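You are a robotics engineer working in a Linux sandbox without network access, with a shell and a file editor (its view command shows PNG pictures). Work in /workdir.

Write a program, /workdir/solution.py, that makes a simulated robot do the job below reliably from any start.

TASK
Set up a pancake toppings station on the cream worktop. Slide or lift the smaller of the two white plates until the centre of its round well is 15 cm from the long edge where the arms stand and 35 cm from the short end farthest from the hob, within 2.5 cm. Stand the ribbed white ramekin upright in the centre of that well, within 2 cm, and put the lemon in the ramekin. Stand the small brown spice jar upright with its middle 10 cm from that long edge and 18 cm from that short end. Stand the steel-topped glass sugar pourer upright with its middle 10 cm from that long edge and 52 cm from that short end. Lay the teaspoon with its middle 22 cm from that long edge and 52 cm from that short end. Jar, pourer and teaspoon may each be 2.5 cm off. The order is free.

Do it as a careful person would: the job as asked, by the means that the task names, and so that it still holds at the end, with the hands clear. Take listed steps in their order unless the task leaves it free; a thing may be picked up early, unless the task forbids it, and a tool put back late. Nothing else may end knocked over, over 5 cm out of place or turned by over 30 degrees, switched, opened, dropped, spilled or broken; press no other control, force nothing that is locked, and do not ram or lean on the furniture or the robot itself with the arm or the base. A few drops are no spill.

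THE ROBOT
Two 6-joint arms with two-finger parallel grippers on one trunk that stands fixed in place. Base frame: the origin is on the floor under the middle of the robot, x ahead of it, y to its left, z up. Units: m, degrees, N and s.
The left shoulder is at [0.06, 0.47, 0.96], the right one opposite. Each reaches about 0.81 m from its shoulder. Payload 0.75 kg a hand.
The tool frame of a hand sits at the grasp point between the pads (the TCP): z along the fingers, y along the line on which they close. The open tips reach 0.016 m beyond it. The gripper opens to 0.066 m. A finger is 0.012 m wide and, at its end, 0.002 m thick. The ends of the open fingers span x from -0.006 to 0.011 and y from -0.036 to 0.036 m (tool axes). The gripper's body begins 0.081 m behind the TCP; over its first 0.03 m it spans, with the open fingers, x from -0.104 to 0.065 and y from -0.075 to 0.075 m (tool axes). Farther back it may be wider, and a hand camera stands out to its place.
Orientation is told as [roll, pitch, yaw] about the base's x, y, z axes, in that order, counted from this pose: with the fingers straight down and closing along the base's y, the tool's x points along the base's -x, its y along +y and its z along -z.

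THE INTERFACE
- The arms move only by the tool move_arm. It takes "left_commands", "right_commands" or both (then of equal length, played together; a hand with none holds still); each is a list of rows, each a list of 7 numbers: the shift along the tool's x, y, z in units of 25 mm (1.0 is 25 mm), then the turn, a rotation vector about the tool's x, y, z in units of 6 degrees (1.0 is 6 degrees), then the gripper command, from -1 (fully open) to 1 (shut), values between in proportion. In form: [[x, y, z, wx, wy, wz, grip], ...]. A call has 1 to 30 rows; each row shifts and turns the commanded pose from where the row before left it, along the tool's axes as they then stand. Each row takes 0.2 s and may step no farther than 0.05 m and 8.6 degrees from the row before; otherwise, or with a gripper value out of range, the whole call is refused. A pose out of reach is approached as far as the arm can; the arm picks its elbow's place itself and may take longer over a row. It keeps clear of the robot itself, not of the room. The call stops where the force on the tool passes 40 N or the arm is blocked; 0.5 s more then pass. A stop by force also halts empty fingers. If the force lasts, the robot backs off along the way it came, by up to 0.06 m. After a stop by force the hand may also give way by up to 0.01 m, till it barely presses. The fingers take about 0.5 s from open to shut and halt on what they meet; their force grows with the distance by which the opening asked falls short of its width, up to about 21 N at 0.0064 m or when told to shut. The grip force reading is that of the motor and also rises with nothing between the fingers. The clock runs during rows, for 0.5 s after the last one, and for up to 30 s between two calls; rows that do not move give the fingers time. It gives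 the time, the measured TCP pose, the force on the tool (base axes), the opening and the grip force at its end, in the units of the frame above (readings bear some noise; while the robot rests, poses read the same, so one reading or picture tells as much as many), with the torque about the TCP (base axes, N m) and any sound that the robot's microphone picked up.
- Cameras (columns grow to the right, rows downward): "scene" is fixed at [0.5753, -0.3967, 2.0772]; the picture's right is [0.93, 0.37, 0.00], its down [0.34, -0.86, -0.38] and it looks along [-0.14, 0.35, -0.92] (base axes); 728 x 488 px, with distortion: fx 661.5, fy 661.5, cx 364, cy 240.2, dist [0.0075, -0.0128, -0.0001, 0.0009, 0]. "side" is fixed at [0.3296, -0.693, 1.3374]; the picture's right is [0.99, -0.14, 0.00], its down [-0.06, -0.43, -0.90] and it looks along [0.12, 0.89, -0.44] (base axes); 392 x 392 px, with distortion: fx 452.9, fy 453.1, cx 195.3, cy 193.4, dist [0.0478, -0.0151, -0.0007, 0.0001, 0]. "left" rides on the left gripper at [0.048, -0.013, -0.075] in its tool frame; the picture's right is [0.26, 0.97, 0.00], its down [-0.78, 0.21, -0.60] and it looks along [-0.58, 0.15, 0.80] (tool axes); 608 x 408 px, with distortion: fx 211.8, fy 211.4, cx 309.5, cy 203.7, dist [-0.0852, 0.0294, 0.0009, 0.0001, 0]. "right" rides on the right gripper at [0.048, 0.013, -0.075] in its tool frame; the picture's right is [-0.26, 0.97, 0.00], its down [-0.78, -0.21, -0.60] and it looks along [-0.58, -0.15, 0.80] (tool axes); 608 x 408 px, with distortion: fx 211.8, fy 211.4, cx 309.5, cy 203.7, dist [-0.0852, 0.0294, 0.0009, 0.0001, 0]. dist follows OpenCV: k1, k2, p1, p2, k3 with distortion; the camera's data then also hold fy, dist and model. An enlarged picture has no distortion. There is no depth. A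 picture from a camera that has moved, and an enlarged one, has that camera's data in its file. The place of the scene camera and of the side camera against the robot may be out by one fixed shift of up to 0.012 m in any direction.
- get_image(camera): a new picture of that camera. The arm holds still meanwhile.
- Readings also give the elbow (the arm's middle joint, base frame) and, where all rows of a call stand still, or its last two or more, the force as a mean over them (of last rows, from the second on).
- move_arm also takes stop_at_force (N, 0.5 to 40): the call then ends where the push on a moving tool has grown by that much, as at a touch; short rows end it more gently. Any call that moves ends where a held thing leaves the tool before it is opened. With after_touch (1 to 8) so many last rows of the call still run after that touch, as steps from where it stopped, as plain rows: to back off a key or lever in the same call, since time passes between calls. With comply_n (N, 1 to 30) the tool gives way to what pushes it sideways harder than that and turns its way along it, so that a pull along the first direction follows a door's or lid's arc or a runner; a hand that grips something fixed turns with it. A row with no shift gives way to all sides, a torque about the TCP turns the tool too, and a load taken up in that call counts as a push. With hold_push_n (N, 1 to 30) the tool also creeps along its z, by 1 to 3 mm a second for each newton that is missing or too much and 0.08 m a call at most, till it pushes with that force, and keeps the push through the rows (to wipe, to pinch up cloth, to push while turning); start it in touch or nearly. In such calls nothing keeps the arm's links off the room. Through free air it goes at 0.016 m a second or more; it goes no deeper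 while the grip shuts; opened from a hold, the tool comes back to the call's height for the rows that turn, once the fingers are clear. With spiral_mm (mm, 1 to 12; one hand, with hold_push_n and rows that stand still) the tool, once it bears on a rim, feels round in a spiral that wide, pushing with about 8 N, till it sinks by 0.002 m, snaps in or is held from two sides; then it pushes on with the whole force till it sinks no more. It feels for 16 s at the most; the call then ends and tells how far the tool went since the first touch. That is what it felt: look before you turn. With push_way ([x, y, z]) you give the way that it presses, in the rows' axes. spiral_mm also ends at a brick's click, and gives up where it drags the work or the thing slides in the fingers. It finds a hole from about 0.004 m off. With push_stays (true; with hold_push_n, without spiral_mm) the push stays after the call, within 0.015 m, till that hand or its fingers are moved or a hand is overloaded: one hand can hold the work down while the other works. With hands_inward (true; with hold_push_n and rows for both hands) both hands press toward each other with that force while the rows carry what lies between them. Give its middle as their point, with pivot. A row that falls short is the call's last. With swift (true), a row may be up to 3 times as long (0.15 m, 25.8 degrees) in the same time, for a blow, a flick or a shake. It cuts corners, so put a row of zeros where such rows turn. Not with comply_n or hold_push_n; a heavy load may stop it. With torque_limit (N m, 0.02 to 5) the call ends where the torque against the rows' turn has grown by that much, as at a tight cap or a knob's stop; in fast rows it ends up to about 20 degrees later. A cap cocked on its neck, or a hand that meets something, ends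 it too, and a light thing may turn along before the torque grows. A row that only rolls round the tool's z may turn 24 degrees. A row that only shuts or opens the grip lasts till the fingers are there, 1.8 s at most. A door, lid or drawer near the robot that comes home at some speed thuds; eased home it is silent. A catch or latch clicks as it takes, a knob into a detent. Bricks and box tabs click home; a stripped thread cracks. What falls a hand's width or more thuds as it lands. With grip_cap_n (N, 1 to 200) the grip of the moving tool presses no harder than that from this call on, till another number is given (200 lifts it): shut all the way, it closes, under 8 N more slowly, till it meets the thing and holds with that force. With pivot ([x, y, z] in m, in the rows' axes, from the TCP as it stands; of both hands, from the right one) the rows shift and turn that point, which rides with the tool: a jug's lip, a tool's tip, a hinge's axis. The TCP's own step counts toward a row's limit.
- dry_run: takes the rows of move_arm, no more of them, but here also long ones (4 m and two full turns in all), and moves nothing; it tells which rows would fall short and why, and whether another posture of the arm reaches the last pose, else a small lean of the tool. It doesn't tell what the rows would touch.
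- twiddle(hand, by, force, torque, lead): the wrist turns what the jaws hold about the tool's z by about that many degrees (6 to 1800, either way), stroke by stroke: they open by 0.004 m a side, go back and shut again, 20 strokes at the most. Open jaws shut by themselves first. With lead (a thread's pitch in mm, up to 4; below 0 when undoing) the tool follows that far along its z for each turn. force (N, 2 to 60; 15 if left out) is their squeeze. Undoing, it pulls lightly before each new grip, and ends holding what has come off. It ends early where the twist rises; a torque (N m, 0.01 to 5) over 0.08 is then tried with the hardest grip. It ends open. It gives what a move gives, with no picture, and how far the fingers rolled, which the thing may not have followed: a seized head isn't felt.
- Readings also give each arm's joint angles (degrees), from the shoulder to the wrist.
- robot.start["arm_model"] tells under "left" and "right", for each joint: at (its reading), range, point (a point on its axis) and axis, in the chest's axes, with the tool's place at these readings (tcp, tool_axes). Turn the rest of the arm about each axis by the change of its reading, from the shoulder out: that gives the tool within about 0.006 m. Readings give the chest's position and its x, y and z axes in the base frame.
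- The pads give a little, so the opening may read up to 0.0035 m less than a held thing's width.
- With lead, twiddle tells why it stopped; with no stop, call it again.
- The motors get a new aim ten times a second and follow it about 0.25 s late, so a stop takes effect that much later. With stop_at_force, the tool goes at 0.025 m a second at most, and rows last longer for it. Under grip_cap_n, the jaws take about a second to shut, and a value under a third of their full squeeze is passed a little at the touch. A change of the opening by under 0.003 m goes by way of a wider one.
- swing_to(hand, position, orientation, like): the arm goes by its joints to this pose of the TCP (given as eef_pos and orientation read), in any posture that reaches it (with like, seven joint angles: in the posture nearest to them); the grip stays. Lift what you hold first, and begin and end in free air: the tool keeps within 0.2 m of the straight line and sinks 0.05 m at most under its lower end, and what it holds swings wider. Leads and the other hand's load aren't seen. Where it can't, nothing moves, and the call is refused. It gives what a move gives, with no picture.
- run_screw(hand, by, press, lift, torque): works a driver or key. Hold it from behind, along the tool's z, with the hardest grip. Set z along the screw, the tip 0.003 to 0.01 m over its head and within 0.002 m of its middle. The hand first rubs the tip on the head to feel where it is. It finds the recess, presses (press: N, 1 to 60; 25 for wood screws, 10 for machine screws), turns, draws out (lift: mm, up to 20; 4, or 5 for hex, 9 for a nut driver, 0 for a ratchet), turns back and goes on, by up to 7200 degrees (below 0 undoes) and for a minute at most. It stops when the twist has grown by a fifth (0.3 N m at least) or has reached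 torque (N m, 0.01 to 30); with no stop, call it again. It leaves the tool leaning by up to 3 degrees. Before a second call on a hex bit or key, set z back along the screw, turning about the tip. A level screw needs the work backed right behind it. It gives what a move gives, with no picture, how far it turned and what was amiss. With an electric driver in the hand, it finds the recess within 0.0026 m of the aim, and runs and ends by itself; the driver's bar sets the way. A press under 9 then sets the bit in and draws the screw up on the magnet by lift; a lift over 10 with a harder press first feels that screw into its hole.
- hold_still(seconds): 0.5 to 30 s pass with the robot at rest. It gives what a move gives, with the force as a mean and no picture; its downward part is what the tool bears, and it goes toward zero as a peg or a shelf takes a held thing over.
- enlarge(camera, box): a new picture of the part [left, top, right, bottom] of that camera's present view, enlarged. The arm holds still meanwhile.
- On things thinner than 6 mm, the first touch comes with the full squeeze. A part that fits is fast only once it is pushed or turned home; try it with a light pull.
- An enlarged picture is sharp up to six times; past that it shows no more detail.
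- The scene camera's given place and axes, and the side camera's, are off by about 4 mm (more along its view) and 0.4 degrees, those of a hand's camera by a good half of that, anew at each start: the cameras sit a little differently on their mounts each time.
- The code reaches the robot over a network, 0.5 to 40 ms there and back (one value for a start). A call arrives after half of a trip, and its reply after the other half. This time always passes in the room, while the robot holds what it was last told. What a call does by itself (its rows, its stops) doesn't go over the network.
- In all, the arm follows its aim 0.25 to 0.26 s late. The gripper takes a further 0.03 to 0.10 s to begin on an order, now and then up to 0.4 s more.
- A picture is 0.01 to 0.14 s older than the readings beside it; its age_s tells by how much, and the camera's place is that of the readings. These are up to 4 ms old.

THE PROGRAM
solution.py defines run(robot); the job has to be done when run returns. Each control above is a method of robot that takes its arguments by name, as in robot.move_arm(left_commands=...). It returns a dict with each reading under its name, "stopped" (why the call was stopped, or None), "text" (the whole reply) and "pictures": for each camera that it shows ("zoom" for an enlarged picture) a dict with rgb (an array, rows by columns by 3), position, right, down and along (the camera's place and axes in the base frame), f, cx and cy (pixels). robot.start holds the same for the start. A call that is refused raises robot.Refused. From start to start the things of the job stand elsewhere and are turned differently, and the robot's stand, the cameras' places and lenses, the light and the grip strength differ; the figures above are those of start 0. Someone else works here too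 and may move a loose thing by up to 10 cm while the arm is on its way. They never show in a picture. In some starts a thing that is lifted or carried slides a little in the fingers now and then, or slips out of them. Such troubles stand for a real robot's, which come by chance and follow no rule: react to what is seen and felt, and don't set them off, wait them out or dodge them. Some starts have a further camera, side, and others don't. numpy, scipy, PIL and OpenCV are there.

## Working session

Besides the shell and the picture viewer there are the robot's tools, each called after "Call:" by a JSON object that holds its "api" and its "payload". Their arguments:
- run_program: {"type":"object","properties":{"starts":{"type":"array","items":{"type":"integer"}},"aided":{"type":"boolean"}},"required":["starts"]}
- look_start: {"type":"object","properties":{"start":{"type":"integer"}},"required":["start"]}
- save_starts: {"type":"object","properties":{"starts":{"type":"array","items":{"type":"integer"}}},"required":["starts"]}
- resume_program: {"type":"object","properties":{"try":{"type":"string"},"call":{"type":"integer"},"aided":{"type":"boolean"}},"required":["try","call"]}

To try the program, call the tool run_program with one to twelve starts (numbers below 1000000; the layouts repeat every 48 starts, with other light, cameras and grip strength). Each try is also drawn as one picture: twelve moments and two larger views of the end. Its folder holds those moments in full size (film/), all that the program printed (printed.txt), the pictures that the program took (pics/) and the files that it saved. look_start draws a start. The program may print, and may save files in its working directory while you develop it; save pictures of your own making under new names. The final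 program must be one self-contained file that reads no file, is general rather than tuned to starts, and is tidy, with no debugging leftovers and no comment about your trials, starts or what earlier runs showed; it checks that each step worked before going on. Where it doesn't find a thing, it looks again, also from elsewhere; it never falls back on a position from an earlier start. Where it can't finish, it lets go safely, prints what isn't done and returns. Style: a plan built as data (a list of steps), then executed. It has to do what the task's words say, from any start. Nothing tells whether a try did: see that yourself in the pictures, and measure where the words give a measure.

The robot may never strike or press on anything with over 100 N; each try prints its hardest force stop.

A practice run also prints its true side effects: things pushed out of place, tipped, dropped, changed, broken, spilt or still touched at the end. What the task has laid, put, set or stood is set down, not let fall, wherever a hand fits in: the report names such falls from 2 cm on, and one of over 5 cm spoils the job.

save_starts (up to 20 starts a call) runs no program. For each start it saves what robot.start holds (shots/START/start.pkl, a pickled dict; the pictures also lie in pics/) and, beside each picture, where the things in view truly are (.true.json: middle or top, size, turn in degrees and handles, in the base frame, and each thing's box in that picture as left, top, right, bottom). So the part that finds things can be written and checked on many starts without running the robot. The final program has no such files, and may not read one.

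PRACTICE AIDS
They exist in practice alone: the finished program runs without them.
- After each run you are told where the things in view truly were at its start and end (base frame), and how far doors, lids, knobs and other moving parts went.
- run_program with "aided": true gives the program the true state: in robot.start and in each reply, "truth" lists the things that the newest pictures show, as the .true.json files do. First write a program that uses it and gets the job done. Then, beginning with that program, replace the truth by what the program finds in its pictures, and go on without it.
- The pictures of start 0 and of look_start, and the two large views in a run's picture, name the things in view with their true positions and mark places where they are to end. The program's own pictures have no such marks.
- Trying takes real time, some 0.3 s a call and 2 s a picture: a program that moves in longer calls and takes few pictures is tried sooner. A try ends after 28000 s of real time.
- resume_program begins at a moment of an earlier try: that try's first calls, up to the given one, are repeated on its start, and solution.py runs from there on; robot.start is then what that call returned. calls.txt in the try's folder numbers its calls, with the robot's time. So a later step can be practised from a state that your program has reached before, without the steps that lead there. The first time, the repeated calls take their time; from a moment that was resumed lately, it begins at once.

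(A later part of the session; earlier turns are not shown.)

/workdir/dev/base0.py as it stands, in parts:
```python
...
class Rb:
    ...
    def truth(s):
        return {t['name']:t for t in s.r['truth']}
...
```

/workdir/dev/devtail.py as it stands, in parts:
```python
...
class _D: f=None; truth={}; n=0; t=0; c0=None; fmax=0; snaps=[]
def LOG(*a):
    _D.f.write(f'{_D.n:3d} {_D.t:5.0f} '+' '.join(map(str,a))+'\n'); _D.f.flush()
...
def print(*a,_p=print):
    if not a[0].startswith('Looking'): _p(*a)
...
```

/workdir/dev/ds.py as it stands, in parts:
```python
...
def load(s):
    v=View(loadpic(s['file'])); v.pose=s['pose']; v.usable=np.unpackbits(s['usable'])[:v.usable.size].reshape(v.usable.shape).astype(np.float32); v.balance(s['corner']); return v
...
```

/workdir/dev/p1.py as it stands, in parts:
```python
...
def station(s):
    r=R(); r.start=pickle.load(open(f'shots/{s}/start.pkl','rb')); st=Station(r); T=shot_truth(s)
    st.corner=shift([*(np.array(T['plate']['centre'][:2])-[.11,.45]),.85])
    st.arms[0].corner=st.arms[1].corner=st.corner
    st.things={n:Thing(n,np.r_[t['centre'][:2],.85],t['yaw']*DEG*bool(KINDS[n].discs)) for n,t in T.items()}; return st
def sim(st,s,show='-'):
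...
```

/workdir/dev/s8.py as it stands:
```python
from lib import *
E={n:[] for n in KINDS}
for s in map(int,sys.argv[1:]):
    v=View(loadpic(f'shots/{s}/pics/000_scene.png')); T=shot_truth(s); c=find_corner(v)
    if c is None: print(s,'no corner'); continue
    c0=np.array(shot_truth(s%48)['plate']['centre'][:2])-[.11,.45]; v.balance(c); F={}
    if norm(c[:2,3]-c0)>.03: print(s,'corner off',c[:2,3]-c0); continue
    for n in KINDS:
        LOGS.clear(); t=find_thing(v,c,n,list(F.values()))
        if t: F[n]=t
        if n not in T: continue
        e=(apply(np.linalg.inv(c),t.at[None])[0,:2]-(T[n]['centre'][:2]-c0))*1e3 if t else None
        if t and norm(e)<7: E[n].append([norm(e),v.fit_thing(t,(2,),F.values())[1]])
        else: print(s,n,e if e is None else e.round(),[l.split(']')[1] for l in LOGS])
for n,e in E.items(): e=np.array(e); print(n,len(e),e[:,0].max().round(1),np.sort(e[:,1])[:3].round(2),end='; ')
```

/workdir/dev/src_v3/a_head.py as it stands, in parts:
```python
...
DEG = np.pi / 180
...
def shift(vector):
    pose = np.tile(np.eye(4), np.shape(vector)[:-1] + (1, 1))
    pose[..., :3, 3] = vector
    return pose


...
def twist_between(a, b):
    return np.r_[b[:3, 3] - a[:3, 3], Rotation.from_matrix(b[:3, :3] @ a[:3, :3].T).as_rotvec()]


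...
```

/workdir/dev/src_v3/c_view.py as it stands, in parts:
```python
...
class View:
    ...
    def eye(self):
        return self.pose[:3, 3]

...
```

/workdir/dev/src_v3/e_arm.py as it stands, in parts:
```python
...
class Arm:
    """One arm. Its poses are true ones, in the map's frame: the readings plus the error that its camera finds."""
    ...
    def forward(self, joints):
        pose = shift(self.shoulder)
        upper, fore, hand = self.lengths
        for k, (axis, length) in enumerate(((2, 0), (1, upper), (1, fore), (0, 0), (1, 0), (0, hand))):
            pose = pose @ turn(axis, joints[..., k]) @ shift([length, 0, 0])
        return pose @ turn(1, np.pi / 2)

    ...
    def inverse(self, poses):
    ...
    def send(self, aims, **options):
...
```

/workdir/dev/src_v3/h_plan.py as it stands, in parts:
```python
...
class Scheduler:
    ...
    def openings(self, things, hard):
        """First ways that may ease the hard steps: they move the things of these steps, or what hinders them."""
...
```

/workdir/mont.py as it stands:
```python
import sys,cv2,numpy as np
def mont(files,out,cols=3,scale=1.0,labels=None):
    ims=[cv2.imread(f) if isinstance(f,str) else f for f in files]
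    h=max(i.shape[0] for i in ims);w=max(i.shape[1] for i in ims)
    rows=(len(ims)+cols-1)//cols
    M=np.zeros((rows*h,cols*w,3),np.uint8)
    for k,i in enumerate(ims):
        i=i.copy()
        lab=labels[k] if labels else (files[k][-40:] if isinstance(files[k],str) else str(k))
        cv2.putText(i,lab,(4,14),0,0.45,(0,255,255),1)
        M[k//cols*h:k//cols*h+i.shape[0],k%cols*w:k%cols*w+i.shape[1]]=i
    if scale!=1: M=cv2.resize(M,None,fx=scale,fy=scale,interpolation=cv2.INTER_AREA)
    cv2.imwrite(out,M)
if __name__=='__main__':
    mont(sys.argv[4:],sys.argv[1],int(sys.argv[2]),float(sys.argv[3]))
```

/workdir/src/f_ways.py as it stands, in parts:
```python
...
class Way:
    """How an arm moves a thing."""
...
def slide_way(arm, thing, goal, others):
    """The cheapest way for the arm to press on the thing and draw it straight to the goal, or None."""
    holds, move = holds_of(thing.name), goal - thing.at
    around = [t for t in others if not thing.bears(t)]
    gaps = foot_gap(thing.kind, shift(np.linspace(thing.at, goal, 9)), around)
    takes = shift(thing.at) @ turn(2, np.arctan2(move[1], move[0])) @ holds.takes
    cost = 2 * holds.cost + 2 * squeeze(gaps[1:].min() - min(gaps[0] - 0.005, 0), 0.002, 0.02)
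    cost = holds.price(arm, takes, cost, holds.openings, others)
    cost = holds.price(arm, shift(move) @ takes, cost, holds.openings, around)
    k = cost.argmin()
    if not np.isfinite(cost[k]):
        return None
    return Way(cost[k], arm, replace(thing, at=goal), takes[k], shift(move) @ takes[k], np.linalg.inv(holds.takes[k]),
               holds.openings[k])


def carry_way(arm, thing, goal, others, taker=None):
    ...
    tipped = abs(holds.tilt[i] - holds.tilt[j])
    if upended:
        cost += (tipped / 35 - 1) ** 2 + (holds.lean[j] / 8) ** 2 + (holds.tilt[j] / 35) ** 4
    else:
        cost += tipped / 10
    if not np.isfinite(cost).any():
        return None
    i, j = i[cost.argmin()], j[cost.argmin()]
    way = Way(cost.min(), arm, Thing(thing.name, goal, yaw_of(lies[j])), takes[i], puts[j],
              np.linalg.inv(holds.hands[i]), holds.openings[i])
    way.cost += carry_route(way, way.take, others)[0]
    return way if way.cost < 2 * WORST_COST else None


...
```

```bash
cd /workdir && cat dev/p1.py | head -40; OMP_NUM_THREADS=1 /usr/bin/time -v python3 dev/p1.py - 15 16 2>&1 | egrep -i 'maximum res|elapsed|^ ?1[56]' | cut -c1-200; OMP_NUM_THREADS=1 /usr/bin/time -v python3 dev/s8.py 16 2>&1 | egrep -i 'maximum res|elapsed' 
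```

```text
from lib import *
s_=open('dev/devtail.py').read(); exec(s_[s_.index('def WAY'):s_.index('def PEEK')])
class R: pass
def station(s):
    r=R(); r.start=pickle.load(open(f'shots/{s}/start.pkl','rb')); st=Station(r); T=shot_truth(s)
    st.corner=shift([*(np.array(T['plate']['centre'][:2])-[.11,.45]),.85])
    st.arms[0].corner=st.arms[1].corner=st.corner
    st.things={n:Thing(n,np.r_[t['centre'][:2],.85],t['yaw']*DEG*bool(KINDS[n].discs)) for n,t in T.items()}; return st
def sim(st,s,show='-'):
    out=''; t0=time.time(); LOGS.clear(); worst=0; ws=[]; rng=np.random.default_rng(1)
    for k in range(12):
        sc=Scheduler(st,PLAN); ws=sc.resume(st.things,ws[1:]) or sc.schedule(st.things)
        if not ws: break
        w=ws[0]; n=w.result.name; step=[p for p in PLAN if p.name==n][0]; worst=max(worst,w.cost)
        out+=f' {n[:3]}{"*" if norm(w.result.at-step.goal(st.corner,st.things))>.001 else ""} {w.arm.side[0]}{w.cost:.1f}'
        if show in('v',n): LOG('   ',n,WAY(st,w))
        st.things=after(st.things,replace(w,result=replace(w.result,at=w.result.at+rng.normal(size=3)*[.003,.003,0])))
    left=[p.name for p in sc.pending(st.things)]
    if left or k>7 or worst>4.6 or show!='-': print(s,out,left or '',round(time.time()-t0,1),flush=True)
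    if LOGS: print('\n'.join(LOGS))
if __name__=='__main__':
    for s in map(int,sys.argv[2:]) if sys.argv[2:] else range(36): sim(station(s),s,sys.argv[1])
```

```bash
cd /workdir && cat > dev/mem.py <<'E'
import sys,runpy,resource
sys.path.insert(0,'dev'); sys.argv=sys.argv[1:]
runpy.run_path(sys.argv[0],run_name='__main__')
print('peak MB',resource.getrusage(resource.RUSAGE_SELF).ru_maxrss//1024)
E
export OMP_NUM_THREADS=1; python3 dev/mem.py dev/p1.py - 15 16 | tail -3; python3 dev/mem.py dev/s8.py 16 | tail -1; free -m
cat > dev/fr.py <<'E'
import glob,re,numpy as np
np.set_printoptions(suppress=True,precision=2,linewidth=200)
num=lambda s:np.array(s.split(),float)
allr=[]
for d in sorted(glob.glob('runs/01[246]*')):
    rows={'l':[],'r':[]}; held=0; cur=''
    for l in open(d+'/log.txt'):
        if ' STEP ' in l: cur=l.split()[3]
        if ' grip ' in l: held=cur=='pourer' and l.split()[4]=='0'
        m=re.search(r'mv (\w).* q \[(.*?)\] lead \[(.*?)\] h \[(.*?)\]  F \[(.*?)\]',l)
        if not m: continue
        q=num(m[2])*np.pi/180; h=num(m[4]); F=num(m[5])
        Fr=F[0]*np.cos(q[0])+F[1]*np.sin(q[0]); Fz=F[2]
        e=.3058*np.array([np.cos(q[1]),-np.sin(q[1])]); f=.3*np.array([np.cos(q[1]+q[2]),-np.sin(q[1]+q[2])])
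        t=lambda r:r[1]*Fr-r[0]*Fz
        rows[m[1]].append([held,*h,t(e+f),t(f),(e+f)[0],q[2]*57,num(m[3])[2]])
    o=d[5:]
    for s in 'lr':
        a=np.array(rows[s]); 
        for k in (0,1):
            b=a[(a[:,0]==0)&(a[:,5]>.45)]
            p=b[b[:,1+k]>.99,3+k]; n=b[b[:,1+k]<-.99,3+k]
            o+=f' | {s}{k+2} {np.median(p) if len(p) else 0:5.1f} {np.median(n) if len(n) else 0:4.1f}'
    a=np.array(rows['l']); b=a[(a[:,0]==1)&(a[:,1]<-.99)&(a[:,2]>.99)]
    if len(b): o+=f'  held {b[0,3:]}'
    print(o)
E
python3 dev/fr.py
```

```text
15  pla* l0.1 spo* r1.6 spo l3.0 pla r0.3 pou l2.8 ram r0.3 jar r0.0 lem r1.1  12.3
peak MB 542
plate 1 0.4 [0.83]; ramekin 1 1.0 [0.8]; jar 1 0.9 [0.94]; pourer 1 0.7 [0.78]; lemon 1 3.4 [0.89]; spoon 1 0.8 [0.66]; peak MB 216
               total        used        free      shared  buff/cache   available
Mem:            3987         443        3379          13         408        3544
Swap:              0           0           0
012_start0 | l2  -2.2  4.1 | l3  -1.8  1.8 | r2  -2.4  4.6 | r3  -1.5  2.3  held [ 6.12 -0.54  0.47 60.69 12.  ]
012_start1 | l2  -2.3  4.3 | l3  -1.8  1.7 | r2  -2.3  4.3 | r3  -1.7  2.7  held [ 5.65  0.16  0.55 34.82 30.  ]
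012_start10 | l2  -2.5  4.2 | l3  -1.9  1.8 | r2  -2.5  4.6 | r3  -1.2  1.8  held [ 6.3  -0.92  0.47 58.7  15.  ]
012_start11 | l2  -2.3  4.2 | l3  -1.2  1.5 | r2  -2.0  4.2 | r3  -1.6  2.5
012_start12 | l2  -2.3  4.1 | l3  -1.3  1.5 | r2  -2.3  4.7 | r3  -1.7  2.3  held [ 5.65 -0.43  0.47 61.68 23.  ]
012_start2 | l2  -2.4  4.6 | l3  -1.5  2.1 | r2  -2.2  4.3 | r3  -1.8  2.0  held [ 6.6  -0.33  0.46 65.66  9.  ]
012_start3 | l2  -2.4  4.7 | l3  -1.8  1.7 | r2  -2.3  4.5 | r3  -1.5  1.8
012_start4 | l2  -2.3  4.2 | l3  -1.6  1.5 | r2  -2.4  4.0 | r3  -1.4  1.8  held [ 6.11 -0.78  0.48 63.67 19.  ]
012_start5 | l2  -2.6  4.1 | l3  -1.5  1.3 | r2  -2.1  4.1 | r3  -1.5  2.1  held [ 5.76 -0.55  0.45 66.65 12.  ]
012_start7 | l2  -2.3  3.7 | l3  -1.9  1.9 | r2  -2.2  4.5 | r3  -0.3  1.5
012_start8 | l2  -2.4  4.0 | l3  -2.1  2.7 | r2  -2.2  4.1 | r3  -1.1  2.3  held [  5.38  -0.97   0.44  70.63 -10.  ]
012_start9 | l2  -2.3  3.9 | l3  -1.6  2.1 | r2  -2.3  4.4 | r3  -1.9  2.4  held [ 5.76 -0.7   0.46 61.68  6.  ]
014_start13 | l2  -2.2  3.6 | l3  -1.5  1.6 | r2  -2.4  4.7 | r3  -0.6  1.9
014_start14 | l2  -2.5  4.3 | l3  -1.6  1.8 | r2  -2.5  5.3 | r3  -1.2  2.1  held [ 6.73  1.48  0.45 69.64 22.  ]
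014_start15 | l2  -2.5  4.1 | l3  -1.4  1.5 | r2  -2.1  4.4 | r3  -1.6  2.0  held [ 9.35  1.09  0.56 40.79 36.  ]
014_start17 | l2  -2.3  3.8 | l3  -1.4  1.6 | r2  -2.5  4.6 | r3  -1.8  1.9
014_start18 | l2  -2.6  4.9 | l3  -1.6  1.5 | r2  -1.8  4.5 | r3  -0.8  2.0  held [ 6.08 -0.74  0.47 65.66 23.  ]
014_start19 | l2  -2.6  4.2 | l3  -1.5  1.5 | r2  -2.4  4.4 | r3  -1.2  1.8  held [ 6.27  0.37  0.48 56.71 18.  ]
014_start20 | l2  -2.3  4.5 | l3  -2.1  2.3 | r2  -2.6  4.5 | r3  -1.8  2.2
014_start21 | l2  -2.4  4.4 | l3  -1.6  1.8 | r2  -2.4  4.5 | r3  -1.4  1.9  held [ 6.82 -0.1   0.53 45.76 51.  ]
014_start22 | l2  -2.4  4.3 | l3  -1.8  2.0 | r2  -2.4  4.5 | r3  -1.7  2.3  held [ 6.03 -0.49  0.47 61.68 14.  ]
014_start23 | l2  -2.4  4.3 | l3  -1.8  2.0 | r2  -2.3  4.5 | r3  -1.6  1.6  held [ 5.39 -0.42  0.47 56.71 19.  ]
014_start25 | l2  -2.5  4.4 | l3  -1.6  1.7 | r2  -2.5  4.7 | r3  -1.5  2.2  held [ 6.05 -0.92  0.47 65.66 20.  ]
014_start28 | l2  -2.4  4.6 | l3  -1.7  1.6 | r2  -2.5  4.6 | r3  -1.6  2.5  held [ 6.24 -0.56  0.49 57.7  16.  ]
016_start15 | l2  -2.6  4.1 | l3  -1.9  1.9 | r2  -2.3  0.0 | r3  -1.9  1.9
016_start16 | l2   0.0  0.0 | l3   0.0  0.0 | r2  -2.5  3.7 | r3  -2.3  1.2
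016_start24 | l2  -2.2  4.3 | l3  -1.0  2.1 | r2  -2.4  4.5 | r3  -1.9  2.3
016_start26 | l2  -2.6  4.6 | l3  -2.0  1.8 | r2  -2.3  4.8 | r3  -1.6  1.6  held [ 6.36 -1.06  0.44 73.62 16.  ]
016_start27 | l2  -2.6  4.5 | l3  -1.8  1.8 | r2  -2.2  4.8 | r3  -1.4  2.7  held [ 6.23 -0.86  0.46 69.64 27.  ]
016_start29 | l2  -2.5  4.7 | l3  -1.5  1.8 | r2  -2.3  4.5 | r3  -1.6  2.6  held [ 6.28 -0.85  0.45 70.63 12.  ]
016_start30 | l2  -2.3  4.5 | l3  -1.6  2.3 | r2  -1.9  4.5 | r3  -0.5  2.1  held [ 6.69  0.35  0.54 45.76 42.  ]
016_start31 | l2  -2.5  4.2 | l3  -1.8  1.9 | r2  -2.3  4.1 | r3  -1.4  2.0  held [ 5.78 -1.12  0.46 64.66 12.  ]
016_start32 | l2  -2.6  4.5 | l3  -1.6  1.8 | r2  -2.2  4.2 | r3  -1.7  2.3
016_start33 | l2  -2.1  3.9 | l3  -1.7  1.9 | r2  -2.4  4.7 | r3  -1.1  2.4  held [ 5.56 -1.47  0.46 70.63 21.  ]
016_start34 | l2  -2.9  4.3 | l3  -1.7  1.1 | r2  -2.3  5.3 | r3  -0.7  1.7  held [16.39  5.78  0.56 37.8  68.  ]
016_start35 | l2  -2.4  3.9 | l3  -1.7  1.7 | r2  -2.4  4.4 | r3  -1.1  1.9  held [ 5.94 -0.54  0.47 64.66 32.  ]
```

```bash
cd /workdir && cat src/b_things.py; cat build.py; ls dev; cat dev/e4.py | head -30
```

```text
# ---------------------------------------------------------------- the things

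# Colour cues, relative to the worktop's colour. The two tints hardly change in a shadow.
BRIGHT, YELLOW, RED = np.eye(3, dtype=np.float32)


@dataclass(frozen=True)
class Kind:
    radius: float
    height: float
    parts: tuple        # (points of a convex part, cue that is higher inside its outline than outside)
    discs: tuple = ()   # footprint of a long thing, as (place along its x, radius)
    floor: float = 0.0  # of a dish: the height at which things rest in it

    @property
    def footprint(self):
        return self.discs or ((0.0, self.radius),)


def lemon_body():
    s = np.sin(np.linspace(-1.5, 1.5, 25))
    return lathe(*zip(0.0284 * (1 - abs(s) ** 2.25) ** (1 / 2.25), 0.038 * s))[:, [2, 0, 1]] + 0.0285 * UP


def spoon_handle():
    spine = [(0.018, 0.0018, 0.0135), (-0.02, 0.0032, 0.009), (-0.062, 0.0042, 0.0025), (-0.069, 0.002, 0.0025)]
    return np.array([(x, side * w, z - under) for x, w, z in spine for side in (-1, 1) for under in (0, 0.0025)])


def spoon_bowl():
    return lathe((1, 0.009), (0.7, 0.003), (0.3, 0.0005)) * [0.0233, 0.014, 1] + [0.047, 0, 0]


STEEL = -3 * BRIGHT - 6 * YELLOW
KINDS = {
    "plate": Kind(0.100, 0.020, ((lathe((0.0997, 0.020)), 6 * BRIGHT - 12 * YELLOW),), floor=0.006),
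    "ramekin": Kind(0.045, 0.046, ((lathe((0.0447, 0.046)), 4 * BRIGHT - 10 * YELLOW),
                                   (lathe((0.0406, 0.046)), -8 * BRIGHT)), floor=0.011),
    "jar": Kind(0.0215, 0.103, ((lathe((0.0188, 0.101), (0.018, 0.103), (0.0206, 0.072), (0.0206, 0.0575)),
                                 9 * RED - BRIGHT),)),
    "pourer": Kind(0.034, 0.135, ((lathe((0.0268, 0.1245), (0.0155, 0.133)), -3 * BRIGHT),
                                  (lathe((0.0284, 0.0853), (0.033, 0.003)), -7 * BRIGHT))),
    "lemon": Kind(0.042, 0.057, ((lemon_body(), 3 * YELLOW),), ((-0.012, 0.029), (0.012, 0.029))),
    "spoon": Kind(0.070, 0.014, ((spoon_handle(), STEEL), (spoon_bowl(), STEEL)),
                  ((0.055, 0.015), (0.037, 0.015)) + tuple((x, 0.006) for x in np.arange(-0.064, 0.02, 0.01))),
}


@dataclass(eq=False)
class Thing:
    name: str
    at: np.ndarray      # the point under its middle on which it rests
    yaw: float = 0.0

    @property
    def kind(self):
        return KINDS[self.name]

    @property
    def pose(self):
        return shift(self.at) @ turn(2, self.yaw)

    def bears(self, other):
        """Whether this is a dish that the other thing is in."""
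        inside = norm((other.at - self.at)[:2]) < self.kind.radius
        return self.kind.floor > 0 and other.name not in (self.name, "plate") and inside

    def cylinders(self):
        """The room it takes, as rows of x, y, radius and top."""
        along, radius = np.transpose(self.kind.footprint)
        xy = self.at[:2] + along[:, None] * self.pose[:2, 0]
        return np.column_stack([xy, radius, np.full(len(xy), self.at[2] + self.kind.height)])


import sys,glob,re
s=''.join(open(f).read() for f in sorted(glob.glob('/workdir/src/*.py')))
if 'final' in sys.argv: s=''.join(l for l in s.splitlines(True) if not re.match(r'\s*(LOG|SNAP|CHECK|PEEK)\(',l))
else: s+=''.join(open(f).read() for f in sys.argv[1:])+open('/workdir/dev/devtail.py').read()
compile(s,'s','exec'); open('/workdir/solution.py','w').write(s); print(len(s.splitlines()),'lines')
base0.py
crop.py
devtail.py
ds.py
e1.py
e2.py
e3.py
e4.py
ed.py
f1.py
fr.py
g1.py
ih.py
k1.py
kin0.py
lib.py
m1.py
m2.py
m3.py
m4.py
mem.py
mv.py
p1.py
p2.py
p3.py
p4.py
s1.py
s2.py
s3.py
s4.py
s5.py
s6.py
s7.py
s8.py
s9.py
show.py
sp.py
src_v1
src_v2
src_v3
t1.py
t2.py
t3.py
t4.py
t5.py
t6.py
vis0.py
vis1.py
_g=Arm.grip
def grip(self,o):
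    if o==0 and _D.cap:
        self.opening=0
        for _ in range(3):
            with suppress(Setback):
                self.send([self.aim]*3,grip_cap_n=_D.cap); break
        LOG('  capped',self.width)
        with suppress(Setback): self.send([self.aim]*2,grip_cap_n=200)
    _g(self,o)
Arm.grip=grip
def run(robot):
    _D.cap=0
    st=Station(robot); st.survey(); arm=st.arms[0]; rng=np.random.default_rng(int(abs(robot.start['left_eef_pos'][0])*1e5))
    opts=[(-0.047,0),(-0.047,10),(-0.047,0),(-0.047,10),(-0.035,0),(-0.035,10)]
    for k in list(rng.permutation(6))+list(rng.permutation(6)):
        x,w=opts[k]; _D.cap=w; st.survey(); T=_D.truth['spoon']
        th=st.things['spoon']
        GRIPS['spoon']=replace(GRIPS['spoon'],points=((x,0,.001),)); holds_of.cache_clear(); h=holds_of('spoon')
        sk=abs(np.array([yaw_of(s) for s in h.spins]))/DEG
        h.cost=((h.tilt-rng.choice([30,45]))/15)**2+(h.lean/10)**2; h.take_cost=np.where(np.isfinite(h.take_cost),h.cost+((sk-rng.choice([20,50]))/25)**2,np.inf)
        way=carry_way(arm,th,np.array([0.64,st.corner[1,3]+.47,.85]),st.others('spoon'))
        if not way: LOG('RES',x,'no way'); continue
        n0=len(_D.snaps); e=''
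        try: st.move(way)
        except Setback as err: e=str(err)[-22:]
        P=[p for p in _D.snaps[n0:] if p['n']<0]
        LOG('RES',x,w,'t0',T['tilt'],' '.join(WAY(st,way).split('] ')[1].split()[i] for i in(1,8,10)),[(round(p['width']*1e3,1),p['truth']['spoon']['tilt']) for p in P[1:2]],e,e and round(norm(np.array(_D.truth['spoon']['centre'])-T['centre'])*1e3))
```

```bash
cd /workdir && cat src/c_view.py src/d_survey.py; cat dev/ed.py; head -12 dev/e2.py
```

```text
# ---------------------------------------------------------------- pictures

def sample(image, uv):
    return cv2.remap(image, uv.astype(np.float32), None, cv2.INTER_LINEAR)


def outline(cloud, eye, count=72):
    """Points and tangents along the outline of a convex cloud, evenly spaced as seen from the eye."""
    rays = unit(cloud - eye)
    ahead = unit(rays.mean(0))
    for k in range(1, 40):
        if (rays @ ahead).min() < 0.05:
            ahead = unit(ahead + rays[(rays @ ahead).argmin()] / (k + 2))
    across = unit(np.cross(ahead, [1, 0.3, 0.1]))
    uv = rays @ np.column_stack([across, np.cross(ahead, across)]) / np.maximum(rays @ ahead, 1e-3)[:, None]
    hull = cv2.convexHull((uv * 1e4).astype(np.float32), returnPoints=False)[:, 0]
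    hull = np.r_[hull, hull[0]]
    arc = np.r_[0, np.cumsum(norm(np.diff(rays[hull], axis=0)))]
    even = np.linspace(0, arc[-1], count, endpoint=False)
    points = np.column_stack([np.interp(even, arc, cloud[hull, i]) for i in range(3)])
    return points, unit(np.roll(points, -1, 0) - np.roll(points, 1, 0))


def cues(rgb, reference):
    """Brightness and the two tints of each pixel."""
    red, green, blue = np.moveaxis(rgb / np.maximum(reference, 1).astype(np.float32), 2, 0)
    bright = (red + green) / 2
    scale = 0.15 + 0.85 * bright
    return np.dstack([bright, (green - blue) / scale, (red - green) / scale])


def edge_line(a, b, eye, count):
    """Points and tangents from a to b, evenly spaced as seen from the eye."""
    tangent = unit(b - a)
    foot = (eye - a) @ tangent
    distance = norm(eye - a - foot * tangent)
    ends = np.arctan((np.array([0, norm(b - a)]) - foot) / distance)
    along = foot + distance * np.tan(np.linspace(*ends, count))
    return a + along[:, None] * tangent, np.tile(tangent, (count, 1))


@dataclass
class Match:
    """Points of a model's outline, paired with the edge that a picture shows near them."""
    points: np.ndarray
    pixels: np.ndarray
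    normals: np.ndarray
    score: float    # 0 to 1: how clearly the edge shows where the outline is in view
    share: float    # how much of the outline is in view

    def misfit(self, view, moved=np.eye(4)):
        return ((view.project(apply(moved, self.points)) - self.pixels) * self.normals).sum(1)


class View:
    """A picture with its camera."""

    def __init__(self, picture):
        self.rgb = np.asarray(picture["rgb"], np.float32)
        self.pose = shift(picture["position"])
        axes = np.column_stack([picture["right"], picture["down"], picture["along"]])
        self.pose[:3, :3] = Rotation.from_matrix(axes).as_matrix()
        self.focal = np.array([picture["f"], picture.get("fy", picture["f"])])
        self.centre = np.array([picture["cx"], picture["cy"]]) - 0.5
        self.dist = np.array(picture.get("dist", np.zeros(5)), float)
        self.usable = np.ones(self.rgb.shape[:2], np.float32)
        self.colour = cues(self.rgb, np.percentile(self.rgb[::4, ::4], 85, axis=(0, 1)))

    @property
    def eye(self):
        return self.pose[:3, 3]

    def seen_from(self, pose):
        view = copy.copy(self)
        view.pose = pose
        return view

    def without(self, *clouds, margin):
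        """The view with what the convex clouds cover, and so many pixels around it, left out."""
        view = copy.copy(self)
        covered = np.zeros(self.usable.shape, np.uint8)
        for cloud in clouds:
            cv2.fillConvexPoly(covered, cv2.convexHull(self.project(cloud).clip(-3000, 3000).astype(np.int32)), 1)
        view.usable = self.usable * (1 - cv2.dilate(covered, np.ones((2 * margin + 1,) * 2, np.uint8)))
        return view

    def project(self, points):
        local = (points - self.eye) @ self.pose[:3, :3]
        x, y = (local[..., i] / np.maximum(local[..., 2], 1e-4) for i in (0, 1))
        k1, k2, p1, p2, k3 = self.dist
        r2 = x * x + y * y
        gain = 1 + r2 * (k1 + r2 * (k2 + r2 * k3))
        bent = [x * gain + 2 * p1 * x * y + p2 * (r2 + 2 * x * x),
                y * gain + 2 * p2 * x * y + p1 * (r2 + 2 * y * y)]
        return np.stack(bent, -1) * self.focal + self.centre

    def on_plane(self, pixels, z):
        """Where the rays through the pixels meet the level z."""
        flat = ((np.asarray(pixels, float) - self.centre) / self.focal).reshape(-1, 1, 2)
        flat = cv2.undistortPoints(flat, np.eye(3), self.dist)[:, 0]
        rays = np.column_stack([flat, np.ones(len(flat))]) @ self.pose[:3, :3].T
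        return self.eye + rays * ((z - self.eye[2]) / np.minimum(rays[:, 2], -1e-6))[:, None]

    def balance(self, corner):
        """Express the colours relative to the worktop's."""
        u, v = grid(np.arange(4, self.rgb.shape[1], 8), np.arange(4, self.rgb.shape[0], 8))
        local = apply(np.linalg.inv(corner), self.on_plane(np.column_stack([u, v]), TOP_Z))[:, :2]
        on_top = (local > 0).all(1) & (local < [TOP_WIDTH, WORK_AREA[1]]).all(1) & (self.usable[v, u] > 0)
        if on_top.sum() > 30:
            colours = self.rgb[v[on_top], u[on_top]]
            colours = colours[colours[:, 1] >= np.percentile(colours[:, 1], 35)]
            self.colour = cues(self.rgb, np.median(colours, axis=0))

    def match(self, points, tangents, cue, reach, line=False, blockers=()):
        """Slide an outline by up to reach pixels onto the picture's edges. None if it is out of view."""
        pixels = self.project(points)
        along = unit(self.project(points + 1e-4 * tangents) - pixels)
        normals = np.column_stack([along[:, 1], -along[:, 0]])
        seen = (sample(self.usable, pixels[None])[0] > 0.9) & ((points - self.eye) @ self.pose[:3, 2] > 0.015)
        if len(blockers):
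            way = self.eye - points
            steps = np.linspace(0.02, 0.9, 24)[:, None, None] * np.minimum(1, 0.25 / norm(way))[:, None]
            seen &= cylinder_distance(points + steps * way, blockers).min(0) > 0
        if seen.sum() < 10:
            return None
        points, pixels, normals = points[seen], pixels[seen], normals[seen]

        half = int(1.5 * reach) + 7
        across = pixels[:, None] + np.arange(-half, half + 1)[None, :, None] * normals[:, None]
        step = np.array([[0.15, 0.4, 0.45, 0, -0.45, -0.4, -0.15]], np.float32)
        edge = cv2.filter2D(sample(self.colour, across) @ cue.astype(np.float32), -1, step)
        edge *= cv2.erode(sample(self.usable, across), np.ones((1, 7), np.uint8)) > 0.9
        strength = np.tanh(np.maximum(edge, 0))
        play = int(np.clip(0.0012 * self.focal[0] / norm(points - self.eye).mean(), 1, 4))
        strength = (strength + cv2.dilate(strength, np.ones((1, 2 * play + 1), np.uint8))) / 2

        basis = normals
        if line:
            far = norm(pixels - pixels[0]) / norm(pixels[-1] - pixels[0])
            basis = np.column_stack([1 - far, far])
        slides = np.column_stack(grid(*[np.arange(-reach, reach + 1)] * 2))
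        columns = np.rint(slides @ basis.T).astype(int) + half
        rows = np.arange(len(points))
        scores = strength[rows, columns].mean(1)
        best = columns[(scores - 0.03 * (norm(slides) / reach) ** 2).argmax()]
        best = best + edge[rows[:, None], best[:, None] + np.arange(-2, 3)].argmax(1) - 2
        before, peak, after = (edge[rows, best + k] for k in (-1, 0, 1))
        good = (peak > 0.25) & (peak >= before) & (peak >= after)
        offset = best - half + 0.5 * (before - after) / np.minimum(before - 2 * peak + after, -1e-6)
        found = pixels + offset[:, None] * normals
        return Match(points[good], found[good], normals[good], float(scores.max()), float(seen.mean()))

    def match_thing(self, thing, reach, others=(), pose=None):
        """Matches for those of a thing's parts that are in view and not behind the other things."""
        pose = thing.pose if pose is None else pose
        blockers = cylinders_of(t for t in others if t.name not in (thing.name, "plate", "spoon"))
        found = (self.match(*outline(apply(pose, cloud), self.eye), cue, reach, blockers=blockers)
                 for cloud, cue in thing.kind.parts)
        return [m for m in found if m]

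    def match_worktop(self, corner, reach, others=(), edges=3):
        """Matches for the near long edge, the short end and the far long edge."""
        ends = apply(corner, np.array([[0, 0.8, 0], [0, 0, 0], [TOP_WIDTH, 0, 0], [TOP_WIDTH, 1.1, 0]]))
        found = (self.match(*edge_line(ends[k + 1], ends[k], self.eye, 120), 3 * BRIGHT, reach, True,
                            cylinders_of(others)) for k in range(edges))
        return [m for m in found if m and m.score > 0.4]

    def fit_pose(self, thing, pose, give, reaches, others=()):
        """Refine a thing's pose, which may be off by about the twist give. Returns it and how well it shows."""
        x, score = np.zeros(6), 0.0
        for reach in reaches:
            matches = self.match_thing(thing, reach, others, nudge(pose, x * give))
            if sum(len(m.points) for m in matches) < 12:
                return pose, 0.0
            back = np.linalg.inv(nudge(pose, x * give))
            x = robust_fit(lambda y: [m.misfit(self, nudge(pose, y * give) @ back) for m in matches], x, reach)[0]
            score = np.average([m.score for m in matches], weights=[m.share for m in matches])
        return nudge(pose, x * give), float(score)

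    def fit_thing(self, thing, reaches, others=()):
        """The same for a thing at rest."""
        give = np.array([0.02, 0.02, 0, 0, 0, 0.3 if thing.kind.discs else 0])
        pose, score = self.fit_pose(thing, thing.pose, give, reaches, others)
        return Thing(thing.name, pose[:3, 3], yaw_of(pose)), score


def robust_fit(misfits, x, reach):
    """Least squares that ignores stray edge points. x is in units of its expected size.

    Returns x and its covariance.
    """
    scale = max(0.8, reach / 5)
    for _ in range(6):
        residual = np.concatenate(misfits(x))
        slope = np.column_stack([(np.concatenate(misfits(x + 1e-3 * e)) - residual) / 1e-3 for e in np.eye(len(x))])
        step = np.zeros(len(x))
        for widen in (4, 2, 1, 1):
            weight = 0.15 / (1 + ((residual + slope @ step) / (widen * scale)) ** 2)
            information = slope.T @ (weight[:, None] * slope) + np.eye(len(x))
            step = -np.linalg.solve(information, slope.T @ (weight * residual) + x)
        x = x + step
        if abs(slope @ step).max() < 0.1:
            break
    return x, np.linalg.inv(information)


def cylinders_of(things):
    return np.vstack([np.zeros((0, 4))] + [t.cylinders() for t in things])


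def cylinder_distance(points, cylinders):
    """Distance from each point to the nearest of the upright cylinders; negative inside one."""
    nearest = np.full(points.shape[:-1], np.inf, points.dtype)
    for x, y, radius, top in cylinders.tolist():
        beside = np.sqrt((points[..., 0] - x) ** 2 + (points[..., 1] - y) ** 2) - radius
        above = points[..., 2] - top
        outside = np.sqrt(np.maximum(beside, 0) ** 2 + np.maximum(above, 0) ** 2)
        nearest = np.minimum(nearest, outside + np.minimum(np.maximum(beside, above), 0))
    return nearest


# ---------------------------------------------------------------- finding things

CELL = 0.002    # grid of the plan views in which things are sought
CLEAR_SCORE = 0.42
# How much a place must look like a thing, and how clearly its outline must show there.
EVIDENCE = {"plate": (0.5, 0.6), "ramekin": (0.25, 0.42), "jar": (0.12, 0.6),
            "pourer": (0.35, 0.6), "lemon": (0.4, 0.55), "spoon": (0.45, 0.45)}


def find_corner(view):
    """The worktop's corner as a pose: x runs away from the arms' long edge, y toward the hob.

    The view's camera is corrected on the way, so that the worktop is square and of its true width.
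    """
    grey = cv2.GaussianBlur(view.rgb.mean(2), (0, 0), 1).astype(np.uint8)
    bright = cv2.threshold(grey, 0, 1, cv2.THRESH_OTSU)[1]
    border = max(cv2.findContours(bright, cv2.RETR_EXTERNAL, cv2.CHAIN_APPROX_NONE)[0], key=cv2.contourArea)[:, 0]
    border = border[(border > 2).all(1) & (border < np.array(grey.shape[::-1]) - 3).all(1)]
    if len(border) < 100:
        return None
    points = view.on_plane(border, TOP_Z)

    def candidate(angle):
        local = apply(turn(2, -angle), points)[:, :2]
        least = np.percentile(local, 3, axis=0)
        return (abs(local - least) < 0.004).sum(), turn(2, angle) @ shift([*least, TOP_Z])

    corner = max(map(candidate, np.arange(-30, 30, 0.25) * DEG), key=lambda c: c[0])[1]

    def moved(x):
        return shift([0.02 * x[0], 0.02 * x[1], 0]) @ turn(2, 0.05 * x[2])

    def seen(x):
        return view.seen_from(nudge(view.pose, np.array([0, 0, 0.01 * x[3], 0.004 * x[4], 0.004 * x[5], 0])))

    x = np.zeros(6)
    for reach in (8, 3):
        if len(seen(x).match_worktop(moved(x) @ corner, reach, edges=2)) < 2:
            return None
        matches = seen(x).match_worktop(moved(x) @ corner, reach)
        back = np.linalg.inv(moved(x))
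        x = robust_fit(lambda y: [m.misfit(seen(y), moved(y) @ back) for m in matches], x, reach)[0]
    LOG('corner', (moved(x) @ corner)[:3, 3].round(4), x.round(2), len(matches))
    view.pose = seen(x).pose
    return moved(x) @ corner


def plan_view(view, corner, height):
    """The picture laid out on a level grid at a height over the worktop, and the grid's points on the worktop."""
    x, y = np.meshgrid(np.arange(-0.04, WORK_AREA[0], CELL), np.arange(-0.04, WORK_AREA[1], CELL))
    points = apply(corner, np.dstack([x, y, 0 * x]))
    pixels = view.project(points + height * UP)
    behind = view.eye + (points + height * UP - view.eye) * (view.eye[2] - TOP_Z) / (view.eye[2] - TOP_Z - height)
    on_top = (apply(np.linalg.inv(corner), behind)[..., :2] > 0.004).all(2) & (sample(view.usable, pixels) > 0.9)
    return sample(view.colour, pixels), on_top, points


def stencil(points, size):
    """The filled outline of points about the origin, as a kernel for a plan view."""
    kernel = np.zeros((2 * size + 1,) * 2, np.uint8)
    hull = cv2.convexHull(np.rint((points[:, :2] / CELL + size) * 16).astype(np.int32))
    return cv2.fillConvexPoly(kernel, hull, 1, shift=4).astype(np.float32)


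def blob_score(masks, stencils):
    """How fully each mask covers its stencil, and how empty they leave a band around all of these."""
    whole = np.maximum.reduce(stencils)
    band = cv2.dilate(whole, np.ones((11, 11))) - cv2.dilate(whole, np.ones((5, 5)))
    inside = np.prod([cv2.filter2D(m, -1, s / s.sum()).clip(0) for m, s in zip(masks, stencils)], axis=0)
    return inside ** (1 / len(stencils)) - cv2.filter2D(np.maximum.reduce(masks), -1, band / band.sum())


def ring_score(image, radius):
    """How evenly the image falls off outward across a circle about each cell."""
    size = int(radius / CELL) + 3
    x, y = np.meshgrid(*[np.arange(-size, size + 1, dtype=np.float32)] * 2)
    distance = np.maximum(np.hypot(x, y), 1)
    ring = np.maximum(0, 1 - abs(distance - radius / CELL))
    dx, dy = (cv2.Sobel(image, -1, *order, scale=0.35) for order in ((1, 0), (0, 1)))
    slope = np.hypot(dx, dy) + 1e-6
    return -sum(cv2.filter2D(d * np.tanh(slope) / slope, -1, ring * k / distance / ring.sum())
                for d, k in ((dx, x), (dy, y)))


def likely_places(view, corner, name):
    """The few places in the picture that look most like the thing."""
    kind = KINDS[name]
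    height = kind.parts[0][0][:, 2].mean() if kind.discs else kind.parts[0][0][0, 2]
    colour, on_top, points = plan_view(view, corner, height)
    light, yellow, red = np.moveaxis(colour, 2, 0)
    steel = on_top & (red < 0.17) & (yellow < 0.35)
    mask = {"lemon": yellow > 0.45, "jar": (red > 0.18) & (yellow < 0.5), "pourer": steel & (light < 0.55),
            "spoon": steel & (cv2.erode(light, np.ones((2, 2))) < 0.5)}.get(name, on_top).astype(np.float32)

    yaws = np.zeros(1)
    if kind.discs:
        yaws = np.arange(0, 360, 4) * DEG if name == "spoon" else np.arange(0, 180, 15) * DEG
        size = int(kind.radius / CELL) + 7
        # A spoon's bowl is dark; its handle may as well glint, but always stands out from what is around it.
        contrast = np.clip(4 * cv2.morphologyEx(light, cv2.MORPH_GRADIENT, np.ones((3, 3))) - 0.4, 0, 1) * steel
        masks = [contrast, mask] if name == "spoon" else [mask]
        scores = np.array([blob_score(masks, [stencil(apply(turn(2, yaw), cloud), size) for cloud, _ in kind.parts])
                           for yaw in yaws])
    else:
        rims = [(cloud[0, 0], cue) for cloud, cue in kind.parts if abs(cloud[0, 2] - height) < 0.002]
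        disc = stencil(lathe((rims[0][0], 0)), int(kind.radius / CELL) + 1)
        filled = np.clip(2 * cv2.filter2D(mask, -1, disc / disc.sum()), 0, 1)
        scores = np.mean([ring_score(colour @ cue, radius) for radius, cue in rims], axis=0)[None] * filled

    best, places = scores.max(0), []
    floor = max(EVIDENCE[name][0], 0.6 * best.max())
    while len(places) < 3 and best.max() > floor:
        cell = np.unravel_index(best.argmax(), best.shape)
        places.append((Thing(name, points[cell], yaws[scores[:, cell[0], cell[1]].argmax()]), best[cell]))
        best[norm(points - points[cell]) < 0.02] = 0
    return places


def rest_height(thing, others):
    return max([TOP_Z] + [t.at[2] + t.kind.floor for t in others if t.bears(thing)])


def find_thing(view, corner, name, others):
    """The thing as the picture shows it, or None. The others may hide parts of it or lie under it."""
    found = []
    taken = [apply(t.pose, np.vstack([cloud for cloud, _ in t.kind.parts])) for t in others if not t.kind.floor]
    for thing, likeness in likely_places(view.without(*taken, margin=2), corner, name):
        ray = view.eye - thing.at
        thing.at = thing.at + ray / ray[2] * (rest_height(thing, others) - TOP_Z)
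        thing, score = view.fit_thing(thing, (5, 3, 2), others)
        if score > EVIDENCE[name][1]:
            found.append((score + likeness, thing))
        LOG('   cand', name, thing.at.round(3), round(float(likeness), 2), round(score, 2))
    return max(found, key=lambda f: f[0])[1] if found else None


import glob
def _p(p): return glob.glob(f'/workdir/src/{p}_*.py')[0] if len(p)==1 else p
def sub(p,a,b,new):
    p=_p(p); s=open(p).read(); i=s.index(a); j=s.index(b,i) if b else len(s); open(p,'w').write(s[:i]+new+s[j:])
def rep(p,a,b):
    p=_p(p); s=open(p).read(); assert s.count(a)==1,(a,s.count(a)); open(p,'w').write(s.replace(a,b))
def run(robot):
    st=Station(robot)
    for arm in st.arms:
        arm.park()
        p=arm.facing(0.16,0.2*arm.sign,1.1)
        r=robot.swing_to(hand=arm.side,position=p[:3,3].tolist(),orientation=Rotation.from_matrix((p@DOWN)[:3,:3]).as_euler('xyz',degrees=True).tolist())
        arm.read(r); arm.aim=p; LOG('SWING',r['text'][:300],(twist_between(p,arm.pose)*[1e3,1e3,1e3,57,57,57]).round(1))
        arm.grip(OPEN); LOG((twist_between(p,arm.pose)*[1e3,1e3,1e3,57,57,57]).round(1))
        LOG('DRY',robot.dry_run(**{arm.side+'_commands':[[0,0,1,0,0,0,-1],[-30,0,0,0,0,0,-1]]}))
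    for arm in st.arms:
        def P(q2): return arm.forward(np.array([-35*arm.sign,-18-q2/2,q2,0,50,0])*DEG)
        arm.travel(P(60))
```

```bash
cd /workdir && cat dev/lib.py; cat > dev/mem2.py <<'E'
import sys,tracemalloc,collections
sys.path.insert(0,'dev')
from p1 import *
peaks=collections.Counter(); last=[None]
def tr(f,e,a):
    if f.f_code.co_name not in('price','carry_way','slide_way','__init__','finger_gap','way'): return None
    def loc(f,e,a):
        c,p=tracemalloc.get_traced_memory(); 
        if last[0]: peaks[last[0][0]]=max(peaks[last[0][0]],p-last[0][1])
        tracemalloc.reset_peak(); last[0]=((f.f_code.co_name,f.f_lineno),c); peaks['cur']=max(peaks['cur'],c); return loc
    return loc
tracemalloc.start(); sys.settrace(tr); sim(station(15),15); sys.settrace(None)
for k,v in peaks.most_common(8): print(k,v>>20)
E
OMP_NUM_THREADS=1 python3 dev/mem2.py
```

```text
import sys,glob,pickle,json,os,time
sys.path+=['/workdir','/workdir/dev']
from mont import mont
LOGS=[]
def LOG(*a): LOGS.append(' '.join(map(str,a)))
def SNAP(*a,**k): pass
CHECK=PEEK=SNAP
for f in sorted(glob.glob('/workdir/src/*.py')): exec(compile(open(f).read(),f,'exec'))
np.set_printoptions(suppress=True,linewidth=220)
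NAMES={'side plate':'plate','ramekin':'ramekin','spice jar':'jar','sugar pourer':'pourer','lemon':'lemon','teaspoon':'spoon'}
def shot_truth(s): return {NAMES[t['name']]:t for t in json.load(open(f'/workdir/shots/{s}/pics/000_scene.true.json'))['things'] if t['name'] in NAMES}
def loadpic(path):
    P=json.load(open(path.replace('.png','.json'))); P['rgb']=cv2.imread(path)[...,::-1].copy(); return P
def draw(view,things,corner=None):
    im=view.rgb[...,::-1].astype(np.uint8).copy()
    for t in things:
        for cloud,_ in t.kind.parts:
            for u in view.project(outline(apply(t.pose,cloud),view.eye)[0]):
                if abs(u).max()<3000: cv2.circle(im,tuple(np.rint(u).astype(int)),0,(0,0,255),-1)
    return im
def run_pics(run):
    ns=[int(l.split()[0]) for l in open(run+'/calls.txt') if 'get_image' in l or 'enlarge' in l]
    fs=sorted((f for f in glob.glob(run+'/pics/*.png') if '/000_' not in f),key=lambda f:int(os.path.basename(f).split('_')[0]))
    return dict(zip(ns,fs))
15  pla* l0.1 spo* r1.6 spo l3.0 pla r0.3 pou l2.8 ram r0.3 jar r0.0 lem r1.1  15.6
cur 430
('finger_gap', 85) 24
('finger_gap', 86) 24
('__init__', 5) 24
('carry_way', 161) 24
('price', 105) 21
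('price', 101) 21
('carry_way', 163) 18
```

```bash
cd /workdir && python3 - <<'E'
import sys; sys.path.append('dev'); from ed import *
rep('f','''    return Way(cost[k], arm, replace(thing, at=goal), takes[k], shift(move) @ takes[k], np.linalg.inv(holds.takes[k]),
               holds.openings[k])''','''    return Way(cost[k], arm, replace(thing, at=goal), takes[k].copy(), shift(move) @ takes[k],
               np.linalg.inv(holds.takes[k]), holds.openings[k])''')
rep('f','takes[i], puts[j],\n','takes[i].copy(), puts[j].copy(),\n')
E
export OMP_NUM_THREADS=1; python3 dev/mem.py dev/p1.py - 15 16 | tail -3
cat > dev/e5.py <<'E'
def torques(arm):
    r=_D.last; F=np.array(r[arm.side+'_contact_force']); M=np.array(r[arm.side+'_ft_torque'])
    J=np.array([twist_between(arm.forward(arm.joints),arm.forward(arm.joints+1e-5*e))/1e-5 for e in np.eye(6)])
    return J@np.r_[F,M]
def rep(arm,s):
    T=_D.truth['pourer']
    LOG(s,'q',(arm.joints/DEG).round(2),'aim-q',((arm.inverse(arm.aim)-arm.joints)/DEG).round(2),'tau',torques(arm).round(1),'F',np.round(_D.last['left_contact_force']),'z',T['foot_top_z'][0],T['tilt'])
def run(robot):
    s0=pickle.load(open('/workdir/shots/31/start.pkl','rb')); robot.start={**s0,**{k:v for k,v in robot.start.items() if k!='pictures'}}
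    arm=Arm(robot,'left'); arm.opening=0; _D.c0=None
    robot.get_image(camera='scene')
    rep(arm,'start')
    a=arm.joints.copy()
    def mv(d,n=3):
        nonlocal a
        d=np.array(d)*DEG; d=np.array([0,d[0],d[1],0,-d.sum(),0])
        try: arm.send([arm.forward(a+d*k/n) for k in range(1,n+1)]); a=a+d
        except Setback: a=arm.joints.copy()
        rep(arm,(d[1:3]/DEG).round(1))
    for k in range(12): mv([-.5,0])
    for k in range(6): mv([.5,0])
    for k in range(10): mv([0,.3])
    for k in range(5): mv([0,-.3])
    for k in range(8): mv([-.5,0])
    for k in range(10): mv([0,.3])
E
python3 build.py dev/e5.py
```

```text
15  pla* l0.1 spo* r1.6 spo l3.0 pla r0.3 pou l2.8 ram r0.3 jar r0.0 lem r1.1  9.2
peak MB 173
1529 lines
```

Call:
{"api": "resume_program", "payload": {"try": "016_start31", "call": 114, "aided": true}}

```text
start 31: the program ran to its end; ended at 238 s after 1 calls; force stops 0; side effects: sugar is still touched; picture: runs/017_start31/film.png
truly, at the start (base frame, m): side plate middle [0.41, 0.05, 0.86], turned 180.0 degrees; island worktop top [0.68, 0.4, 0.85], turned 180.0 degrees; ramekin middle [0.408, -0.353, 0.873], turned -111.0 degrees; spice jar middle [0.502, -0.195, 0.9], turned 152.0 degrees; sugar pourer middle [0.645, 0.144, 0.917], turned 60.0 degrees; lemon middle [0.696, -0.261, 0.878], turned -15.0 degrees; teaspoon middle [0.54, 0.036, 0.857], turned -90.0 degrees; lid middle [0.502, -0.195, 0.944], turned 152.0 degrees
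truly, at the end (base frame, m): side plate middle [0.453, -0.052, 0.86], turned 178.0 degrees; island worktop top [0.68, 0.4, 0.85], turned 180.0 degrees; ramekin middle [0.408, -0.353, 0.873], turned -111.0 degrees; spice jar middle [0.502, -0.195, 0.9], turned 152.0 degrees; sugar pourer middle [0.644, 0.143, 0.918], turned 60.0 degrees; lemon middle [0.696, -0.261, 0.878], turned -15.0 degrees; teaspoon middle [0.523, 0.111, 0.857], turned -75.0 degrees; dinner plate middle [0.705, 0.4, 0.861], turned 180.0 degrees; lid middle [0.502, -0.195, 0.944], turned 152.0 degrees; batter bottle middle [0.405, 0.515, 0.956], turned 162.0 degrees
Traceback (most recent call last):
  File "solution.py", line 1526, in run
    try: _run(_Spy(robot))
         ~~~~^^^^^^^^^^^^^
  File "solution.py", line 1443, in run
    rep(arm,'start')
    ~~~^^^^^^^^^^^^^
  File "solution.py", line 1438, in rep
    LOG(s,'q',(arm.joints/DEG).round(2),'aim-q',((arm.inverse(arm.aim)-arm.joints)/DEG).round(2),'tau',torques(arm).round(1),'F',np.round(_D.last['left_contact_force']),'z',T['foot_top_z'][0],T['tilt'])
                                                                                                       ~~~~~~~^^^^^
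  File "solution.py", line 1433, in torques
    r=_D.last; F=np.array(r[arm.side+'_contact_force']); M=np.array(r[arm.side+'_ft_torque'])
                          ~^^^^^^^^^^^^^^^^^^^^^^^^^^^
KeyError: 'left_contact_force'
```

```bash
cd /workdir && sed -i "s/^    rep(arm,'start')$/    pass/" dev/e5.py && python3 build.py dev/e5.py
```

```text
1529 lines
```

Call:
{"api": "resume_program", "payload": {"try": "016_start31", "call": 114, "aided": true}}

```text
start 31: the program ran to its end; ended at 295 s after 52 calls; force stops 0; side effects: sugar is still touched; picture: runs/018_start31/film.png
truly, at the start (base frame, m): side plate middle [0.41, 0.05, 0.86], turned 180.0 degrees; island worktop top [0.68, 0.4, 0.85], turned 180.0 degrees; ramekin middle [0.408, -0.353, 0.873], turned -111.0 degrees; spice jar middle [0.502, -0.195, 0.9], turned 152.0 degrees; sugar pourer middle [0.645, 0.144, 0.917], turned 60.0 degrees; lemon middle [0.696, -0.261, 0.878], turned -15.0 degrees; teaspoon middle [0.54, 0.036, 0.857], turned -90.0 degrees; lid middle [0.502, -0.195, 0.944], turned 152.0 degrees
truly, at the end (base frame, m): side plate middle [0.453, -0.052, 0.86], turned 178.0 degrees; island worktop top [0.68, 0.4, 0.85], turned 180.0 degrees; ramekin middle [0.408, -0.353, 0.873], turned -111.0 degrees; spice jar middle [0.502, -0.195, 0.9], turned 152.0 degrees; sugar pourer middle [0.621, 0.153, 0.92], turned 60.0 degrees; lemon middle [0.696, -0.261, 0.878], turned -15.0 degrees; teaspoon middle [0.523, 0.111, 0.857], turned -75.0 degrees; dinner plate middle [0.705, 0.4, 0.861], turned 180.0 degrees; lid middle [0.502, -0.195, 0.944], turned 152.0 degrees; batter bottle middle [0.405, 0.515, 0.956], turned 162.0 degrees; bottle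 cap middle [0.405, 0.515, 1.056], turned 162.0 degrees
```

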